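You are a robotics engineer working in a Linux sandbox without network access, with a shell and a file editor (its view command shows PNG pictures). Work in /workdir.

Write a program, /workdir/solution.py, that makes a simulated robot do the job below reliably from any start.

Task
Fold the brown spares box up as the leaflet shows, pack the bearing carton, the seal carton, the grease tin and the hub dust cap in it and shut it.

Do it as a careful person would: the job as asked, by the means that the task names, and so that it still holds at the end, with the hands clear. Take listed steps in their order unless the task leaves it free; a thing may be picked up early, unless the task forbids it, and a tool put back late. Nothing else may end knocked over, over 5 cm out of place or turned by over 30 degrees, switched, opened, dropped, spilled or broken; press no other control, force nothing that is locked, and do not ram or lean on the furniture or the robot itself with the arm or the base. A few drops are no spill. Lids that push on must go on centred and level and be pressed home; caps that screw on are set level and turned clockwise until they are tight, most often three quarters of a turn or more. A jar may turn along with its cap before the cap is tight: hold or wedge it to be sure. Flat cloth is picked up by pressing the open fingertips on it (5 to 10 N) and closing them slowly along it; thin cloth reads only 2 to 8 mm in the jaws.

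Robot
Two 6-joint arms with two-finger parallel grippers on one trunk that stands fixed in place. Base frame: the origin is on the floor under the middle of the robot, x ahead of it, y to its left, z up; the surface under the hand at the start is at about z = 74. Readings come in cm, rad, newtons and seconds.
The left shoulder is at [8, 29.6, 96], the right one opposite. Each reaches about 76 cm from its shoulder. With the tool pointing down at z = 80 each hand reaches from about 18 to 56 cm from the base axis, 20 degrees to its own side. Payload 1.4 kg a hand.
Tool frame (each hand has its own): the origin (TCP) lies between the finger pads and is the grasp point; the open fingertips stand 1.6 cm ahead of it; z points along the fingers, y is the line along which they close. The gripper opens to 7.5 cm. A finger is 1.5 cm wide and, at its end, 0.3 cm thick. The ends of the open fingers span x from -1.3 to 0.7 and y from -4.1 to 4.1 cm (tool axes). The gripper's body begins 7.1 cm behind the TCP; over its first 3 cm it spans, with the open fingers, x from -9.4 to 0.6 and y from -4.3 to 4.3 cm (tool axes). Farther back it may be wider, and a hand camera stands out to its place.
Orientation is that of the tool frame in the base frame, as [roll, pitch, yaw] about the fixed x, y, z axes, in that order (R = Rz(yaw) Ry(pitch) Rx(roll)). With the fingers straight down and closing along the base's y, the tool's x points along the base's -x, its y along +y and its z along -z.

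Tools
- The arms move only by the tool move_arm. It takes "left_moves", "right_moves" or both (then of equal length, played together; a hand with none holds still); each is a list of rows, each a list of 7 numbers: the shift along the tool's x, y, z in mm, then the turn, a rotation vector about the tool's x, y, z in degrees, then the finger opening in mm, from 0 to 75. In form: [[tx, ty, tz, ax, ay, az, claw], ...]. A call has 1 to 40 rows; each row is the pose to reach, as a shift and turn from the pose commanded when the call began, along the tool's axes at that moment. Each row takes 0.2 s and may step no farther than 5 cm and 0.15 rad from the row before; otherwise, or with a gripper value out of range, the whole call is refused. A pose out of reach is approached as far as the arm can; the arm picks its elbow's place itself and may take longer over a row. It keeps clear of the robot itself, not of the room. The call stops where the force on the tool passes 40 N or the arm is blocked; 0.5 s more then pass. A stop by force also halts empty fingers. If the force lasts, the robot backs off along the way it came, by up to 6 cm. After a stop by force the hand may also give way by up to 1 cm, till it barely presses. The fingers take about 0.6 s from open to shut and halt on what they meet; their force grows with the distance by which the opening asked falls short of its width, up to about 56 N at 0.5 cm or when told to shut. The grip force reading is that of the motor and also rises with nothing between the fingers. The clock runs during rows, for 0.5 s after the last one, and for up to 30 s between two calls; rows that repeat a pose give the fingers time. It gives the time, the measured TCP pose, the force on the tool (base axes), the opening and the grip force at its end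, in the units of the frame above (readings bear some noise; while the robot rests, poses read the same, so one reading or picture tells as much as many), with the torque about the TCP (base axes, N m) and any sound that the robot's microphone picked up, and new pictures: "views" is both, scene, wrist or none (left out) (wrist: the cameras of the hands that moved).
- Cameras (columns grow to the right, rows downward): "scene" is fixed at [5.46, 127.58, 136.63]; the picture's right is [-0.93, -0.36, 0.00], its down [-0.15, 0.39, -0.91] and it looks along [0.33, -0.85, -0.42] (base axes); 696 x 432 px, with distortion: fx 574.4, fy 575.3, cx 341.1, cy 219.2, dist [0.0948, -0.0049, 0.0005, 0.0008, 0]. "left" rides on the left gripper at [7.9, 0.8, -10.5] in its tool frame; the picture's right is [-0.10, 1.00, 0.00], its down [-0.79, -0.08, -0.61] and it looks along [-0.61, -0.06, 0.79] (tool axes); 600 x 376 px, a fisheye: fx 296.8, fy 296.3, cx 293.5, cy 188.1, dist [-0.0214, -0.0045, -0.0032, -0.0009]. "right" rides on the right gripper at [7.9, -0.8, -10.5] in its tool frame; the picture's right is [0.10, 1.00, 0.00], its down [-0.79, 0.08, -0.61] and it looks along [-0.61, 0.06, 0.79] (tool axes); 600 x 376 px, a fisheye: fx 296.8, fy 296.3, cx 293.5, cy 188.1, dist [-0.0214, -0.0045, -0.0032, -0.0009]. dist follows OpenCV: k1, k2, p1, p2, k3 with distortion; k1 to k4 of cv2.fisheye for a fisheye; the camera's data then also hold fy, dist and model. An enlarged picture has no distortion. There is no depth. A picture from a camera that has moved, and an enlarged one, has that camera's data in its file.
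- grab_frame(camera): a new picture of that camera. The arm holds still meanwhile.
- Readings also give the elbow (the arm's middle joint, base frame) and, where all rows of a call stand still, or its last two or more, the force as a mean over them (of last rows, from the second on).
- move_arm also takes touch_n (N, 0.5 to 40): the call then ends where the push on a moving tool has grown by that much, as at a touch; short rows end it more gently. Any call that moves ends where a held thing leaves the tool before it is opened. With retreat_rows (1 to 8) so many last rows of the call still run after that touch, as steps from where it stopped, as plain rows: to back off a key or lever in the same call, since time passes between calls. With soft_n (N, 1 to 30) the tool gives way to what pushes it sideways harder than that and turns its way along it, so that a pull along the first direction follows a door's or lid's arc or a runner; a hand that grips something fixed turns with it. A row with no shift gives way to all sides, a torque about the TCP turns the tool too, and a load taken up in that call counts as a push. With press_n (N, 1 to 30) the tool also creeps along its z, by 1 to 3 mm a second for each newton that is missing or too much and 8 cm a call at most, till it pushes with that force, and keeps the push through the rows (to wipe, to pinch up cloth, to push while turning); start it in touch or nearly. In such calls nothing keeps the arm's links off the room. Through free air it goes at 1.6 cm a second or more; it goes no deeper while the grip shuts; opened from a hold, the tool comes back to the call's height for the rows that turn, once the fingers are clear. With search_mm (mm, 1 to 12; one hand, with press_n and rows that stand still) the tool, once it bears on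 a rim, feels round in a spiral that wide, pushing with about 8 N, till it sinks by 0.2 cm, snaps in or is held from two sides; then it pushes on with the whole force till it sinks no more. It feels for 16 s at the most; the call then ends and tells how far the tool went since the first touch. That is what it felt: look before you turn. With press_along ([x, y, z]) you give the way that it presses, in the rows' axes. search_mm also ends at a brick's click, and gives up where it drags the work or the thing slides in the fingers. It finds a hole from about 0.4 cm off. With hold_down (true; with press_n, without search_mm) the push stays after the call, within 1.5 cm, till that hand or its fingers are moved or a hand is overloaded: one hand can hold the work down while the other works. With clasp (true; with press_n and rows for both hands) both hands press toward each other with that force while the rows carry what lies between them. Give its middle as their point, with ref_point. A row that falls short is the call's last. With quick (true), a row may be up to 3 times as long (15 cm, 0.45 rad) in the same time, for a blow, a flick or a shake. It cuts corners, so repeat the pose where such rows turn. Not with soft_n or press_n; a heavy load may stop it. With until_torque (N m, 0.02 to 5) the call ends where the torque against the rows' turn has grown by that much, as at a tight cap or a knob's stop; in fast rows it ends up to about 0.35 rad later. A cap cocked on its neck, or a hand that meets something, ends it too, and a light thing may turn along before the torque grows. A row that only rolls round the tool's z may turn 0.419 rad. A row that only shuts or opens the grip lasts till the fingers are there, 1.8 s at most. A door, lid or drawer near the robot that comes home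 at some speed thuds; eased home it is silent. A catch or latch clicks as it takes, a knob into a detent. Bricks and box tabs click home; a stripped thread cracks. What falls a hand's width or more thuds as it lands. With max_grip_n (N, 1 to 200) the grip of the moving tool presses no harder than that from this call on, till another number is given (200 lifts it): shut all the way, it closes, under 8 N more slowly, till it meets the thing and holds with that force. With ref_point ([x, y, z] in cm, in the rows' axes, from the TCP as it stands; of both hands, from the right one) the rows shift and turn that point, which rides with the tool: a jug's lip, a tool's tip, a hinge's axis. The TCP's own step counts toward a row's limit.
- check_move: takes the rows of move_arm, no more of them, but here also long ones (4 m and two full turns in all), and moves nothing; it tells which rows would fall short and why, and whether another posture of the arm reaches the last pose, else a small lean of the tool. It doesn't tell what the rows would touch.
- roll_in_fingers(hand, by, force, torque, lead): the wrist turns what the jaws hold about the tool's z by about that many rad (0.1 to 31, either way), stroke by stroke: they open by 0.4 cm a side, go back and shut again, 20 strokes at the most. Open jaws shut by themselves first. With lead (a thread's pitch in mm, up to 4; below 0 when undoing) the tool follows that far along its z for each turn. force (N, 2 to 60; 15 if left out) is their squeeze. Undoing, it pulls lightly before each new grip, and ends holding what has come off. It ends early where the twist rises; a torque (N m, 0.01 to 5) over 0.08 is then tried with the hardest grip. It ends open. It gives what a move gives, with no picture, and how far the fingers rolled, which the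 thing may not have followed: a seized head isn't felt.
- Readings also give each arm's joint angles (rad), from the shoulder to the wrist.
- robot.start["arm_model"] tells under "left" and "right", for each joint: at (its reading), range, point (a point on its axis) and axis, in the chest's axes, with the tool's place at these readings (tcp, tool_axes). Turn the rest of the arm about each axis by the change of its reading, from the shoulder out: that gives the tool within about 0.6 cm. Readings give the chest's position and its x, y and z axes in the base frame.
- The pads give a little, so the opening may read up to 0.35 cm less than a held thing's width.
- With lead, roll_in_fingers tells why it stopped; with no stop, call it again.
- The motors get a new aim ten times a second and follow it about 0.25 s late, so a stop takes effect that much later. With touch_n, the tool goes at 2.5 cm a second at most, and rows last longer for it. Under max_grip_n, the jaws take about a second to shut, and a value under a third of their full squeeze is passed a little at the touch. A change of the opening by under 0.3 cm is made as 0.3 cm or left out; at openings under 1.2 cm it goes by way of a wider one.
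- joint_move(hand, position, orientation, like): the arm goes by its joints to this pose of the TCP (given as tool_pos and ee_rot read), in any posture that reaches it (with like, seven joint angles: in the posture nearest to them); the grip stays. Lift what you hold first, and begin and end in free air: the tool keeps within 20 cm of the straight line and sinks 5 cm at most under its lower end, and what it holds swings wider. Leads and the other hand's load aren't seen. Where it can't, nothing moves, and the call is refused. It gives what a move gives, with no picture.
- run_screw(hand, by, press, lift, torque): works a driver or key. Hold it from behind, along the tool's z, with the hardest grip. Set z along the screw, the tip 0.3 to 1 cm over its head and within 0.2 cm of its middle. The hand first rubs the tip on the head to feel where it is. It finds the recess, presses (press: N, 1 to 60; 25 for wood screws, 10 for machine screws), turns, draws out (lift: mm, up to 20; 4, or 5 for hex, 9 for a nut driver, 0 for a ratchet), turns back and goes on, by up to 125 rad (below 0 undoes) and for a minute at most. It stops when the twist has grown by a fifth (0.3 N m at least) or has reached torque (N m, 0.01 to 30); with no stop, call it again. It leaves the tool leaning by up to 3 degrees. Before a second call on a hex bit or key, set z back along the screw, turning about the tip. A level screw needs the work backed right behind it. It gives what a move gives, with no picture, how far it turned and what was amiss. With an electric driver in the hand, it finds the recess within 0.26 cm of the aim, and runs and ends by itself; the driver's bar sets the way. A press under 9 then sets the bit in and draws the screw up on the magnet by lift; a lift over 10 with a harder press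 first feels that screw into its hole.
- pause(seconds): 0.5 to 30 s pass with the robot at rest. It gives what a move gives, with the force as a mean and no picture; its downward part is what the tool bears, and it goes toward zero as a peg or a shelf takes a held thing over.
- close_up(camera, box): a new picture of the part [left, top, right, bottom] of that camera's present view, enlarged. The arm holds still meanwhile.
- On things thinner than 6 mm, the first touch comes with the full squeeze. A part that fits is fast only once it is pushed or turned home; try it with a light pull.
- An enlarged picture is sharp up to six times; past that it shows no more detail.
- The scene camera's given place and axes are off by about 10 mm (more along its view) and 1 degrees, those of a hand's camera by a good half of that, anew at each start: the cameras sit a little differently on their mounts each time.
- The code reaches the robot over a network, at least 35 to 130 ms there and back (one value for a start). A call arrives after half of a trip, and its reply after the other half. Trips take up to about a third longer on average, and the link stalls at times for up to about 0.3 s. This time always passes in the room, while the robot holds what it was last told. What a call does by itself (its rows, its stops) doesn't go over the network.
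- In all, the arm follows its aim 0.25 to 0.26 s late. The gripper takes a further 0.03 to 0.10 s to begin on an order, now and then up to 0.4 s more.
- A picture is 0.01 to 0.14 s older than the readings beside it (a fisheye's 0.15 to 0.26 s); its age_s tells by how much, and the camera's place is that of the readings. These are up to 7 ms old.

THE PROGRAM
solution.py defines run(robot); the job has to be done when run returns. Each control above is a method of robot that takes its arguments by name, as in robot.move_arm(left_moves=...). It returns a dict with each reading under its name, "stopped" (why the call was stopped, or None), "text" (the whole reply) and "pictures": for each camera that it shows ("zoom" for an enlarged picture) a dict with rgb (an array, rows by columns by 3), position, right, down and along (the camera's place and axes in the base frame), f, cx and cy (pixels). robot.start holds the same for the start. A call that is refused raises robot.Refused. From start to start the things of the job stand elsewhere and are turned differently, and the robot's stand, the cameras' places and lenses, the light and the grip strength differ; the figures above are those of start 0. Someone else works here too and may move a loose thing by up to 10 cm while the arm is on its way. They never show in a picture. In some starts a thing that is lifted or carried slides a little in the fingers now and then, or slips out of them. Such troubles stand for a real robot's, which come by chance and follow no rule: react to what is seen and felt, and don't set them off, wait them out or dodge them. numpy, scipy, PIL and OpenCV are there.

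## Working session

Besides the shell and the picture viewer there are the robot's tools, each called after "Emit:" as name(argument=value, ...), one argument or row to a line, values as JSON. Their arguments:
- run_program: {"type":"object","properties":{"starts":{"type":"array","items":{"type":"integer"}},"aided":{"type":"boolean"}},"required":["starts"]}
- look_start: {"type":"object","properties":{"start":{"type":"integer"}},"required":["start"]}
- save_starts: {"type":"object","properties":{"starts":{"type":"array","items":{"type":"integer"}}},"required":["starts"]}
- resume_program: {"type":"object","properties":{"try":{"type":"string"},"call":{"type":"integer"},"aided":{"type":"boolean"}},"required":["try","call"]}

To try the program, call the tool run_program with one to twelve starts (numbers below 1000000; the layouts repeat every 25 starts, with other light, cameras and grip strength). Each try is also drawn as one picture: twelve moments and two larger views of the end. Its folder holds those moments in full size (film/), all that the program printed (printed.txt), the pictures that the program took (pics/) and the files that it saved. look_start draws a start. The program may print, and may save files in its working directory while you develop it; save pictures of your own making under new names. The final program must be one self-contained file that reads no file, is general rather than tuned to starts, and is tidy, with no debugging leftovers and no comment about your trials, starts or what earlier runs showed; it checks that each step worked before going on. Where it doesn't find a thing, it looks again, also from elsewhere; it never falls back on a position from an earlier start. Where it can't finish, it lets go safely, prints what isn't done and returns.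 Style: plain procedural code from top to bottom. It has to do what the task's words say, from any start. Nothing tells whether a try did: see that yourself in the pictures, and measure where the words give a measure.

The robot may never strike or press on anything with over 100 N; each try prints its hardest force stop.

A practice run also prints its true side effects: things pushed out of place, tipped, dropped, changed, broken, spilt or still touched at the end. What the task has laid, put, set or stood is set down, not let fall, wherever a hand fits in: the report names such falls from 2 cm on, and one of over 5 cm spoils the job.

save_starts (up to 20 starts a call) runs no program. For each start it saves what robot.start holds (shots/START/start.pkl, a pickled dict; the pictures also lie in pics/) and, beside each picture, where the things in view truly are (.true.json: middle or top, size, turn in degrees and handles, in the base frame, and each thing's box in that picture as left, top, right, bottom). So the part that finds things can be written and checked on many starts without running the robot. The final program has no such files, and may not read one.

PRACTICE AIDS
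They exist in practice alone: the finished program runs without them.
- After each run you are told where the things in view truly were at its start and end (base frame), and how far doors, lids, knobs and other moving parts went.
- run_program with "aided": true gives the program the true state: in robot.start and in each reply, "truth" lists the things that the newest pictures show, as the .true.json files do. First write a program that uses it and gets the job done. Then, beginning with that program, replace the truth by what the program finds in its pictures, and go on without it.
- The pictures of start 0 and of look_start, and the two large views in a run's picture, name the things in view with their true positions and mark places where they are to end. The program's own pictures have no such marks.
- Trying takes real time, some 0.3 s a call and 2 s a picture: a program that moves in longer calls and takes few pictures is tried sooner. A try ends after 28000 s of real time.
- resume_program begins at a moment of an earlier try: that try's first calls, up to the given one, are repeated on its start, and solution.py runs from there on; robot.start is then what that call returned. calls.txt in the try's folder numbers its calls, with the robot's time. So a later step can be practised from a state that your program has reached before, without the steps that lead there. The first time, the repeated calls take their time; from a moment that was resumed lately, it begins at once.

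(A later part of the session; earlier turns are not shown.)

```bash
cd /workdir; ls; wc -l src/*.py dev/*.py; cat dev/e10.py
```

```text
__pycache__
dev
pics
runs
shots
solution.py
src
start0
   291 src/a_arm.py
   328 src/b_see.py
   251 src/c_act.py
   114 dev/base.py
    61 dev/calib0.py
    39 dev/calib1.py
    33 dev/cam.py
    23 dev/coll.py
   113 dev/dbg.py
    29 dev/e1.py
    20 dev/e10.py
    18 dev/e2.py
    36 dev/e3.py
    30 dev/e4.py
    37 dev/e5.py
    32 dev/e6.py
    10 dev/e7.py
    56 dev/e8.py
    18 dev/e9.py
    15 dev/kin.py
   870 dev/sol.py
    17 dev/t1.py
    22 dev/t2.py
    26 dev/t3.py
    13 dev/t4.py
    26 dev/t5.py
    33 dev/t6.py
    15 dev/t7.py
    29 dev/t8.py
    21 dev/vk.py
  2626 total
def hard(name,most,seconds):
    w=way_to_bend(name,BOX['place'],most); print(name); show(w)
    grip_and_bend(name,w,most); crease_hard(name,w,most,seconds); let_spring(name,w,most); look('bent')
def run(robot):
    restore(robot,'047_start8','c'); STATE['strict']=False
    try:
        tool=ARM['left']['aim']
        go({'left':[(tool,13,0*Z),(tool,30),raised(tool,8)]}); ARM['left']['touch']=1.6*Z
        let_go('right'); swing({h:rest_pose(h) for h in HANDS})
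        BOX['angles'].update({'front wall':90,'wall top':86,'inner wall':94,'left front ear':90,'right front ear':90}); look('front')
        mark('f')
        move_box(np.array([26,19,222]),['right side','left side']); look('W')
        for name in ('left lid wing','right lid wing'):
            lift(name); hard(name,150,4)
        mark('w')
        lift('lid flap')
        swing({h:rest_pose(h) for h in HANDS})
        mark('a')
    except Failed as e: print('FAILED',e)
    finally: save()
```

```bash
cd /workdir; cat src/a_arm.py src/c_act.py
```

```text
"""Fold the brown spares box as its leaflet shows, pack the four parts and shut it.

Lengths are in cm. The box frame has its origin on the table under the middle of the floor panel,
x toward the right side wall and y toward the lid.
"""
import re
from itertools import product

import cv2
import numpy as np
from scipy.ndimage import gaussian_filter, map_coordinates
from scipy.optimize import least_squares
from scipy.spatial.transform import Rotation

TABLE = 74.0
HANDS = ("left", "right")
SIDE = {"left": 1, "right": -1}
OTHER = {"left": "right", "right": "left"}
STATE = {}
ARM = {}


class Failed(Exception):
    """A step could not be done."""


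# ---------------------------------------------------------------- geometry

def turn(vector):
    return cv2.Rodrigues(np.asarray(vector, float))[0]


def turn_vector(matrix):
    return Rotation.from_matrix(matrix).as_rotvec()


def about(axis, degrees):
    return turn(unit(axis) * np.radians(degrees))


def unit(vector):
    return np.asarray(vector, float) / np.linalg.norm(vector)


def pose(position, rotation=np.eye(3)):
    matrix = np.eye(4)
    matrix[:3, :3], matrix[:3, 3] = rotation, position
    return matrix


def nudge(six):
    return pose(six[:3], turn(six[3:]))


def inverse(matrix):
    return pose(-matrix[:3, :3].T @ matrix[:3, 3], matrix[:3, :3].T)


def carry(matrix, points):
    return np.asarray(points, float) @ matrix[:3, :3].T + matrix[:3, 3]


def blend(a, b, share):
    return pose(a[:3, 3] + share * (b[:3, 3] - a[:3, 3]),
                a[:3, :3] @ turn(share * turn_vector(a[:3, :3].T @ b[:3, :3])))


def gap(a, b):
    """Distance and angle (rad) between two poses."""
    return np.linalg.norm(a[:3, 3] - b[:3, 3]), np.linalg.norm(turn_vector(a[:3, :3].T @ b[:3, :3]))


def on_table(x, y, yaw):
    return pose([x, y, TABLE], about(Z, yaw))


def wrap(degrees):
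    return (degrees + 180) % 360 - 180


X, Y, Z = np.eye(3)
DOWN = np.diag([-1.0, 1.0, -1.0])

# ---------------------------------------------------------------- arm model

JOINT_RANGE = np.array([[-2.58, 3.01], [-1.53, 2.05], [0.45, 3.05], [-1.535, 1.535], [0.04, 3.1], [-2.059, 2.059]])
STIFFNESS = np.array([80.0, 80.0, 80.0, 10.0, 10.0, 10.0])
# Expected size of each error of an arm: foot (6), joint zeros (6), hand on the wrist (6), play (6), sag (6).
ERROR_SIZE = np.r_[[0.5] * 3, [0.012] * 3, [0.012] * 6, [1.2] * 3, [0.06] * 3, [0.002] * 6,
                   0.0, 0.002, 0.002, 0.012, 0.012, 0.0] + 1e-6


def chain(hand, q):
    """Tool pose and joint axes (point, direction) of the ideal arm."""
    s = SIDE[hand]
    joints = [((6, 30 * s, 92), -s * Z, 0), ((8, 30 * s, 96), Y, 0), ((8, 30 * s, 122.4), Y, np.pi / 2),
              ((32.5, 30 * s, 128.4), Y, np.pi / 2), ((32.5, 30 * s, 121), s * X, np.pi / 2),
              ((32.5, 30 * s, 117.5), s * Z, 0)]
    link, axes = np.eye(4), []
    for (point, axis, zero), angle in zip(joints, q):
        axes.append((carry(link, point), link[:3, :3] @ axis))
        rotation = turn(axis * (angle - zero))
        link = link @ pose(point - rotation @ point, rotation)
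    return link @ pose([28.1, 30 * s, 104.37], DOWN), axes


def joint_angles(hand, tool):
    """Joint angles of the ideal arm for a tool pose; the elbow is stretched where it is too far."""
    s = SIDE[hand]
    wrist = carry(tool, [-4.4, 0, -16.63]) - [6, 30 * s, 96]
    swing = np.arctan2(wrist[1], wrist[0])
    back = turn(-swing * Z)
    wrist, x, z = back @ wrist, back @ tool[:3, 0], back @ tool[:3, 2]
    link = unit([z[0], 0, z[2]])
    reach = wrist - 7.4 * link - 2 * X
    upper, fore = 26.4, np.hypot(24.5, 6)
    bend = np.arccos(np.clip((reach[0] ** 2 + reach[2] ** 2 - upper ** 2 - fore ** 2) / (2 * upper * fore), -1, 1))
    q2 = np.arctan2(reach[0], reach[2]) - np.arctan2(fore * np.sin(bend), upper + fore * np.cos(bend))
    q3 = bend + np.arctan2(6, 24.5)
    q4 = np.arctan2(link[0], link[2]) % (2 * np.pi) - q2 - q3
    x0 = np.array([link[2], 0, -link[0]])
    return np.array([-s * swing, q2, q3, q4, np.pi / 2 + s * np.arcsin(z[1]),
                     -s * np.arctan2(x @ np.cross(z, x0), x @ x0)])


def slack(q):
    """How far the joints are from their ends (rad)."""
    return min(np.min(q - JOINT_RANGE[:, 0]), np.min(JOINT_RANGE[:, 1] - q))


def gravity_load(tool, axes):
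    wrist = carry(tool, [-4.4, 0, -16.63])
    masses = [((axes[1][0] + axes[2][0]) / 2, 1.4, 2), ((axes[2][0] + axes[3][0]) / 2, 1.0, 3),
              ((axes[3][0] + wrist) / 2, 0.45, 4), (wrist + 5 * tool[:3, 2], 1.0, 6)]
    return np.array([sum(0.0981 * mass * ((at[0] - point[0]) * axis[1] - (at[1] - point[1]) * axis[0])
                         for at, mass, link in masses if link > j) for j, (point, axis) in enumerate(axes)])


def leverage(hand, q, point):
    """Joint torques (N m) for each newton along the base axes at a point of the tool."""
    tool, axes = chain(hand, q)
    return np.array([np.cross(axis, carry(tool, point) - at) for at, axis in axes]) / 100


def true_tool(hand, q, lean, errors=None):
    """Where the tool really is at joint readings q, the joints having last moved the way of lean."""
    e = ARM[hand]["errors"] if errors is None else errors
    foot, wrist = pose([6, 30 * SIDE[hand], 92]), pose([-4.4, 0, -12])
    bent = q + e[6:12] + (e[18:24] - 0.002) * lean + e[24:30] * gravity_load(*chain(hand, q))
    return foot @ nudge(e[:6]) @ inverse(foot) @ chain(hand, bent)[0] @ wrist @ nudge(e[12:18]) @ inverse(wrist)


def solve(hand, target):
    """Joint readings at which the real tool is at the target."""
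    ideal = target @ ARM[hand]["warp"]
    for _ in range(3):
        q = joint_angles(hand, ideal)
        ARM[hand]["warp"] = inverse(true_tool(hand, q, 0)) @ chain(hand, q)[0]
        ideal = target @ ARM[hand]["warp"]
    return joint_angles(hand, ideal)


def read_tool(hand):
    reading = STATE["reading"]
    return pose(reading[hand + "_tool_pos"], Rotation.from_euler("xyz", reading[hand + "_ee_rot"]).as_matrix())


def read_joints(hand):
    return joint_angles(hand, read_tool(hand))


def read_lean(hand):
    return np.tanh((joint_angles(hand, ARM[hand]["command"]) - read_joints(hand)) / 0.006)


def tool_now(hand):
    return true_tool(hand, read_joints(hand), read_lean(hand))


def opening(hand):
    return STATE["reading"][hand + "_opening"]


# ---------------------------------------------------------------- motion

def call(name, **arguments):
    reply = getattr(STATE["robot"], name)(**arguments)
    if "time_s" in reply:
        STATE["reading"] = reply
    return reply


def start_arms(robot):
    STATE.update(robot=robot, reading=robot.start)
    for hand in HANDS:
        ARM[hand] = dict(errors=np.zeros(30), warp=np.eye(4), command=read_tool(hand), aim=read_tool(hand),
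                         q=read_joints(hand), lean=np.zeros(6), grip=10 * min(opening(hand), 7.5),
                         push=np.zeros(3), touch=1.6 * Z, friction=np.array([0.005, 0.016, 0.012, 0.011, 0.009, 0.009]), lost=False)


def play(tracks, **options):
    """Run joint tracks {hand: [(q, grip, push), ...]}, one row per entry, leading each joint by its friction and load."""
    length = max(len(track) for track in tracks.values())
    rows = {}
    for hand, track in tracks.items():
        arm, rows[hand] = ARM[hand], []
        for q, grip, push in track + track[-1:] * (length - len(track)):
            arm["lean"] = np.clip(arm["lean"] + (q - arm["q"]) / 0.002, -1, 1)
            arm["q"], arm["grip"], arm["push"] = q, grip, push
            led = q + (arm["friction"] + 0.002 - arm["errors"][18:24]) * arm["lean"]
            led = led + leverage(hand, q, arm["touch"]) @ push / STIFFNESS
            rows[hand].append((chain(hand, np.clip(led, *JOINT_RANGE.T))[0], grip))
    done = 0
    while done < length:
        steps, reached, at = {hand: [] for hand in rows}, [], {hand: ARM[hand]["command"] for hand in rows}
        for i in range(done, length):
            parts = int(max(max(np.divide(gap(at[hand], rows[hand][i][0]), (4.8, 0.145))) for hand in rows)) + 1
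            reached += [i] * (parts - 1) + [i + 1]
            for hand in rows:
                goal, grip = rows[hand][i]
                steps[hand] += [(blend(at[hand], goal, (k + 1) / parts), grip) for k in range(parts)]
                at[hand] = goal
        moves = {}
        for hand in steps:
            shifts = [(inverse(ARM[hand]["command"]) @ goal, grip) for goal, grip in steps[hand][:40]]
            moves[hand + "_moves"] = [[*map(float, 10 * shift[:3, 3]), *map(float, np.degrees(turn_vector(shift[:3, :3]))),
                                       float(grip)] for shift, grip in shifts]
            ARM[hand]["command"] = steps[hand][:40][-1][0]
        reply = call("move_arm", views="none", **moves, **options)
        done, stop = reached[:40][-1], reply["stopped"] or ""
        if stop or "out of reach" in reply["text"]:
            print("a move was cut short:", stop or "out of reach")
            for hand in steps:
                ARM[hand].update(command=read_tool(hand), lost=True)
            row = re.search(r"row (\d+)", stop)
            if "held thing left" in stop and row:
                done = reached[min(int(row[1]), len(reached)) - 1]
            else:
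                for hand in steps:
                    ARM[hand].update(aim=tool_now(hand), q=read_joints(hand), push=np.zeros(3))
                return False
    return True


def find_command(hand):
    """After a stop the commanded pose is known only roughly: set it anew, in free air."""
    if ARM[hand]["lost"]:
        command = ARM[hand]["command"]
        call("joint_move", hand=hand, position=command[:3, 3].tolist(),
             orientation=Rotation.from_matrix(command[:3, :3]).as_euler("xyz").tolist())
        ARM[hand]["lost"] = False


def go(paths, speed=8.0, rest=0, **options):
    """Follow straight lines through {hand: [pose or (pose, grip, push), ...]} at speed cm/s, the hands in step."""
    tracks = {hand: [] for hand in paths}
    now = {hand: (ARM[hand]["aim"], ARM[hand]["grip"], ARM[hand]["push"]) for hand in paths}
    for i in range(max(map(len, paths.values()))):
        goals = {}
        for hand, path in paths.items():
            goal = path[min(i, len(path) - 1)]
            goal = goal if isinstance(goal, tuple) else (goal,)
            goals[hand] = goal + now[hand][len(goal):]
        lengths = [max(*np.multiply(gap(now[hand][0], goal), (1, 14)), abs(grip - now[hand][1]) / 20,
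                       np.linalg.norm(push - now[hand][2]) / 8) for hand, (goal, grip, push) in goals.items()]
        count = max(1, int(np.ceil(max(lengths) / (0.2 * speed) - 1e-6)))
        for hand, (goal, grip, push) in goals.items():
            for share in np.arange(1, count + 1) / count:
                q = solve(hand, blend(now[hand][0], goal, share))
                if slack(q) < -0.03:
                    print(f"the {hand} hand is at the end of its reach", np.round(q, 2))
                tracks[hand].append((q, now[hand][1] + share * (grip - now[hand][1]), now[hand][2] + share * (push - now[hand][2])))
            ARM[hand]["aim"] = goal
        now = goals
    return play({hand: track + track[-1:] * rest for hand, track in tracks.items()}, **options)


def swing(goals, grips=None, rest=1):
    """Move freely to {hand: pose}, by the joints."""
    for hand in goals:
        find_command(hand)
    ends = {hand: solve(hand, goal) for hand, goal in goals.items()}
    count = 2 + int(max(max(np.abs(ends[hand] - ARM[hand]["q"]).max() / 0.12, gap(ARM[hand]["aim"], goal)[0] / 3.5)
                        for hand, goal in goals.items()))
    shares = [*np.arange(1, count) / count, 1 - 0.4 / count, 1 - 0.1 / count] + [1] * (1 + rest)
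    tracks = {}
    for hand, goal in goals.items():
        begin, grip = ARM[hand]["q"], (grips or {}).get(hand, ARM[hand]["grip"])
        tracks[hand] = [(begin + share * (ends[hand] - begin), grip, np.zeros(3)) for share in shares]
        ARM[hand]["aim"] = goal
    return play(tracks)


# ---------------------------------------------------------------- hand poses in the box frame

# Balls (x, y, z, radius) that hold the hand behind its fingers, in the tool frame.
HAND_BALLS = np.array([(x, y, -7.8, 1.3) for x in (-0.8, -4.4, -8) for y in (-4, 4)] +
                      [(-8.4, 0, -5.2, 1.5), (-4.4, 0, -10, 3), (-4.4, 0, -16.6, 3.8), (4, 0, -11, 1.8), (8.3, 0, -11.5, 1.8)])


def aim_at(at, along, camera, point=(0, 0, 1.6)):
    """Pose of a tool that points along a way, its camera to one side and its point at a place (all box frame)."""
    z = unit(along)
    x = unit(camera - np.dot(camera, z) * z)
    return box_frame() @ pose(at, np.column_stack([x, np.cross(z, x), z])) @ pose(-np.asarray(point, float))


def slant(toward, degrees):
    """A way that leans from straight down toward a level way."""
    return np.sin(np.radians(degrees)) * unit(toward) - np.cos(np.radians(degrees)) * Z


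def raised(tool, height):
    return pose(height * Z) @ tool


def backed(tool, distance):
    return tool @ pose(-distance * Z)


def box_rims(skip=()):
    """Points along the edges of the panels, in the base frame."""
    frames, points = panel_frames(BOX["angles"]), []
    for name, panel in PANELS.items():
        if name not in skip:
            corners = carry(box_frame() @ frames[name], panel["corners"])
            for a, b in zip(corners, np.roll(corners, 1, 0)):
                points += list(np.linspace(a, b, int(np.linalg.norm(b - a) / 1.5) + 1, endpoint=False))
    return np.array(points)


def room(hand, tool, rims):
    """How well a pose suits an arm: the least of its margins to joint ends, the robot's body, the table and the box."""
    q = joint_angles(hand, tool @ ARM[hand]["warp"])
    centres, radii = carry(tool, HAND_BALLS[:, :3]), HAND_BALLS[:, 3]
    link = about(Z, -SIDE[hand] * np.degrees(q[0])) @ about(Y, np.degrees(sum(q[1:4]))) @ Z
    centres, radii = np.vstack([centres, centres[8] - 7.4 * link]), np.r_[radii, 3.5]
    body = np.hypot(np.maximum(centres[:, 0] - 15.5, 0), np.maximum(centres[:, 2] - 89.5, 0)) - radii
    box = np.linalg.norm(centres[:, None] - rims, axis=2).min(1) - radii
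    return min(25 * (slack(q) - 0.05), body.min() - 2, 5 * (np.min(centres[:, 2] - radii) - TABLE - 0.4), 4 * (box.min() - 0.4))


# ---------------------------------------------------------------- folding a panel whose neighbour lies on the table

def astride(way, at, tilt, point=(0, 0, 1.6)):
    """Pose of jaws that close across a crease, the fingers tilted outward over it."""
    along = slant(way["out"], tilt) * np.cos(np.radians(way["lean"])) + way["toward"] * np.sin(np.radians(way["lean"]))
    return aim_at(at + way["shift"] * way["toward"], along, -way["toward"], point)


def on_panel(name, angle, inside):
    """The point so far inside the free edge of a panel that is folded by the angle."""
    panel, angles = PANELS[name], dict.fromkeys(PANELS, 0.0)
    angles[name] = angle
    return carry(panel_frames(angles)[name], panel["crease"] + (panel["length"] - inside) * panel["out"])


def springs_to(most):
    """The angle at which a crease stays after it was bent to the angle most."""
    return max(0.6 * most - 10, most - 65)


def best_way(name, spots, places, leans, lean_cost):
    """The hand, its side, lean and place along the crease that leave the most room at the spots (point, tilt)."""
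    out, home, best = PANELS[name]["out"], box_frame(), dict(margin=-99)
    shifts = [on_table(*place) @ inverse(home) for place in places]
    rims = [carry(shift, box_rims(skip=(name, "inner wall"))) for shift in shifts]
    span = 4 if name.endswith("side") else 2
    for hand, toward, lean, shift in product(HANDS, (np.cross(out, Z), np.cross(Z, out)), leans, (0, span, -span)):
        way = dict(hand=hand, out=out, toward=toward, lean=lean, shift=shift)
        cost, margin = lean_cost * abs(lean) + 0.1 * abs(shift), 6
        for (at, tilt), i in product(spots, range(len(places))):
            if margin - cost > best["margin"]:
                margin = min(margin, room(hand, shifts[i] @ astride(way, at, tilt), rims[i]))
        if margin - cost > best["margin"]:
            best = dict(way, margin=margin - cost)
    return best


def way_to_pinch(name, place):
    spots = [(on_panel(name, 44, PANELS[name]["length"] / 2), 44), (on_panel(name, 0, 3.5) + 5 * Z, -5), (on_panel(name, 0, 3.5), -5)]
    return best_way(name, spots, [place], (0, 10, -10, 20), 0.1)


def way_to_bend(name, place, most):
    begin = BOX["angles"][name]
    first = (on_panel(name, begin, 1.2), max(begin - 90, -22))
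    spots = [(on_panel(name, most, 2), most - 90), (first[0] + 4 * Z, first[1]), first, (on_panel(name, 105, 2), 15)]
    return best_way(name, spots, [place], (0, 15, -15, 30), 0.04)


def inner_tip(way, width):
    """The middle of the rounded end of the finger on the neighbour's side, in the tool frame."""
    side = -np.sign((inverse(box_frame()) @ astride(way, 0 * Z, 0))[:3, 1] @ way["out"])
    return np.array([0.5 * np.sign(way["lean"]), side * (width / 2 + 0.16), 1.44])


def clear_for(hand, tool, grip):
    """Send the other hand to its rest and bring this one to a pose."""
    if gap(ARM[OTHER[hand]]["aim"], rest_pose(OTHER[hand]))[0] > 2:
        swing({OTHER[hand]: rest_pose(OTHER[hand])}, rest=0)
    swing({hand: tool}, {hand: grip})


def squeeze(hand):
    return STATE["reading"][hand + "_finger_force"]


def pinch_up(name, way):
    """Press one fingertip on the neighbour, close the other on the panel's edge and tilt the hand, which lifts the edge."""
    hand, out, edge, length = way["hand"], way["out"], on_panel(name, 0, 0), PANELS[name]["length"]
    inward, width, shut = -box_frame()[:3, :3] @ out, min(length + 1.4, 6.9), 10 * length - 7
    wide = width + 0.6

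    def at(height, tilt, width, inside):
        return astride(way, edge - (inside + 0.16) * out + (height + 0.01) * Z, tilt, inner_tip(way, width))

    clear_for(hand, at(8, -5, wide, width), 10 * wide)
    ARM[hand]["touch"] = inner_tip(way, 3)
    go({hand: [at(1.2, -5, wide, width)]})
    go({hand: [at(0.5, -4.5, wide, width)] + [(at(0.4, -3.5, wide, width), 10 * wide, -push * Z) for push in (6, 13, 19, 23, 26)]},
       speed=3, rest=1)
    go({hand: [(at(0.4, -3.5, width, width), shut)]}, speed=30, rest=5, max_grip_n=20)
    for tilt, press, push, rest in ((3, 26, 7, 0), (11, 26, 7, 0), (20, 26, 5, 3), (44, 20, 1, 1), (24, 16, 0, 0)):
        width = opening(hand)
        ARM[hand]["touch"] = inner_tip(way, width)
        go({hand: [(at(0.3, tilt, width, width + 0.008 * tilt), shut, push * inward - press * Z)]}, speed=4, rest=rest)
        tell(f"t{tilt}", hand)  # dev
        if opening(hand) < shut / 10 + 0.08:
            break
    width = opening(hand)
    go({hand: [(at(0.3, tilt, width, width + 0.3), 10 * width + 2, -8 * Z), (at(0.3, tilt, width + 1.5, width + 0.3), 10 * width + 15),
               (at(0.4, tilt, width + 1.5, width + 0.3), 10 * width + 15, 0 * Z), at(4, 10, width + 1.5, width + 0.3)]}, speed=6)
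    ARM[hand]["touch"] = 1.6 * Z


def face_grip(name, way, angle):
    """Pose that holds a panel by its faces at an angle; below 68 degrees the jaws scissor it."""
    tilt = max(angle - 90, -22)
    across = 2.0 * np.sin(np.radians(90 + tilt - angle))
    return astride(way, on_panel(name, angle, 2.0) + across / 2 * slant(way["out"], 90 + tilt), tilt)


def grip_and_bend(name, way, most):
    """Take a lifted panel by its faces and bend it to the angle most."""
    hand, begin, press = way["hand"], BOX["angles"][name], -6 * Z
    tool, width = face_grip(name, way, begin), 20 * np.sin(np.radians(max(68 - begin, 0)))
    clear_for(hand, raised(backed(tool, 2.5), 3), width + 16)
    go({hand: [backed(tool, 2.5), tool]}, speed=5, rest=1)
    go({hand: [(tool, width + 3), (tool, 0, press / 2)]}, speed=4, rest=1, max_grip_n=20)
    tell("closed", hand)  # dev
    go({hand: [(face_grip(name, way, angle), 0, press) for angle in np.linspace(begin, max(begin, 68), 7)[1:]]}, speed=4, max_grip_n=200)
    go({hand: [face_grip(name, way, angle) for angle in np.linspace(max(begin, 68), most, 10)[1:]]}, speed=7, rest=3)
    tell("most", hand)  # dev


def let_spring(name, way, most):
    hand, last = way["hand"], max(springs_to(most) + 8, 68)
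    tool = face_grip(name, way, last)
    go({hand: [face_grip(name, way, angle) for angle in np.linspace(most, last, 6)[1:]] +
        [(tool, 0, 0 * Z), (tool, 35), tool, backed(tool, 4)]}, speed=8)
    BOX["angles"][name] = springs_to(most)


def crease_hard(name, way, most, seconds):
    """Bear down on a gripped panel for a while, so that it springs back less."""
    inward = -box_frame()[:3, :3] @ way["out"]
    tool = face_grip(name, way, most)
    go({way["hand"]: [(tool, 0, 6 * inward - 15 * Z), (tool, 0, 7 * inward - 20 * Z)]}, speed=5, rest=5 * seconds)
    tell("hard", way["hand"])  # dev
    go({way["hand"]: [(tool, 0, -6 * Z)]})


def move_box(goal, handles):
    """Take a standing panel and slide the box along the table to a place."""
    begin = BOX["place"].copy()
    change = np.r_[goal[:2] - begin[:2], wrap(goal[2] - begin[2])]
    places = [begin + share * change for share in np.linspace(0, 1, 9)]
    ways = []
    for name in handles:
        spot = (on_panel(name, BOX["angles"][name], 2), BOX["angles"][name] - 90)
        ways.append((best_way(name, [spot, (spot[0] + 5 * Z, spot[1])], places[::4], (0, 15, -15, 30), 0.04), spot))
    way, spot = max(ways, key=lambda entry: entry[0]["margin"])
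    hand, tool = way["hand"], astride(way, *spot)
    print("move", way, spot)  # dev
    clear_for(hand, raised(backed(tool, 3.5), 2), 35)
    go({hand: [backed(tool, 3.5), tool, (tool, 0)]}, speed=6, rest=2, max_grip_n=200)
    path = [on_table(*place) @ inverse(box_frame()) @ tool for place in places]
    go({hand: [raised(tool, 0.15) for tool in path] + path[-1:]}, speed=9, rest=2)
    tell("moved", hand)  # dev
    go({hand: [(path[-1], 30), backed(path[-1], 5)]})
    BOX["place"] = places[-1]


def hold_down(hand, at, force, along, camera):
    """Press the shut fingertips on a point of the box and leave them there."""
    tool = aim_at(np.asarray(at, float), along, camera)
    ARM[hand]["touch"] = 1.6 * Z
    swing({hand: raised(tool, 8)}, {hand: 0}, rest=0)
    go({hand: [raised(tool, 1)]})
    go({hand: [tool] + [(tool, 0, -share * force * Z) for share in (0.3, 0.6, 1)]}, speed=4)


def let_go(hand):
    tool = ARM[hand]["aim"]
    go({hand: [(tool, 0, 0 * Z), raised(tool, 8)]})


def ear_grip(name, angle, flip):
    """Pose that holds an ear by its faces from above, the camera toward the ear's end (flip 1) or its crease (-1)."""
    panel = PANELS[name]
    side = panel["parent"]
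    frame = panel_frames({**BOX["angles"], name: angle, side: 87})[name]
    up = PANELS[side]["out"]
    at = carry(frame, panel["crease"] + (3.8 + 0.5 * flip) * panel["out"] + 0.8 * up)
    return aim_at(at, frame[:3, :3] @ -up, flip * frame[:3, :3] @ panel["out"])


def turn_ear(name, hand, most):
    """Roll an ear inward as far as the wrist allows, at most to the angle most."""
    begin, rims, best = BOX["angles"][name], box_rims(), (0, 0)
    for flip in (1, -1):
        reach = 0
        for angle in np.linspace(begin, most, 16):
            tool = ear_grip(name, angle, flip)
            if min(room(hand, tool, rims), room(hand, raised(tool, 3), rims)) < 0.5:
                break
            reach = angle
        print("  ear", name, hand, flip, round(reach))  # dev
        best = max(best, (reach, flip))
    most, flip = best
    if most < begin + 30:
        raise Failed(f"the {name} is out of reach")
    tool = ear_grip(name, begin, flip)
    swing({hand: raised(tool, 6)}, {hand: 32}, rest=0)
    go({hand: [backed(tool, 2.5), tool, (tool, 0)]}, speed=6, rest=2, max_grip_n=200)
    go({hand: [ear_grip(name, angle, flip) for angle in np.linspace(begin, most, 16)[1:]]}, speed=9, rest=3)
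    tell("most", hand)  # dev
    last = springs_to(most) + 5
    tool = ear_grip(name, last, flip)
    go({hand: [ear_grip(name, angle, flip) for angle in np.linspace(most, last, 7)[1:]] + [(tool, 24), tool, backed(tool, 5)]}, speed=9)
    BOX["angles"][name] = springs_to(most)
```

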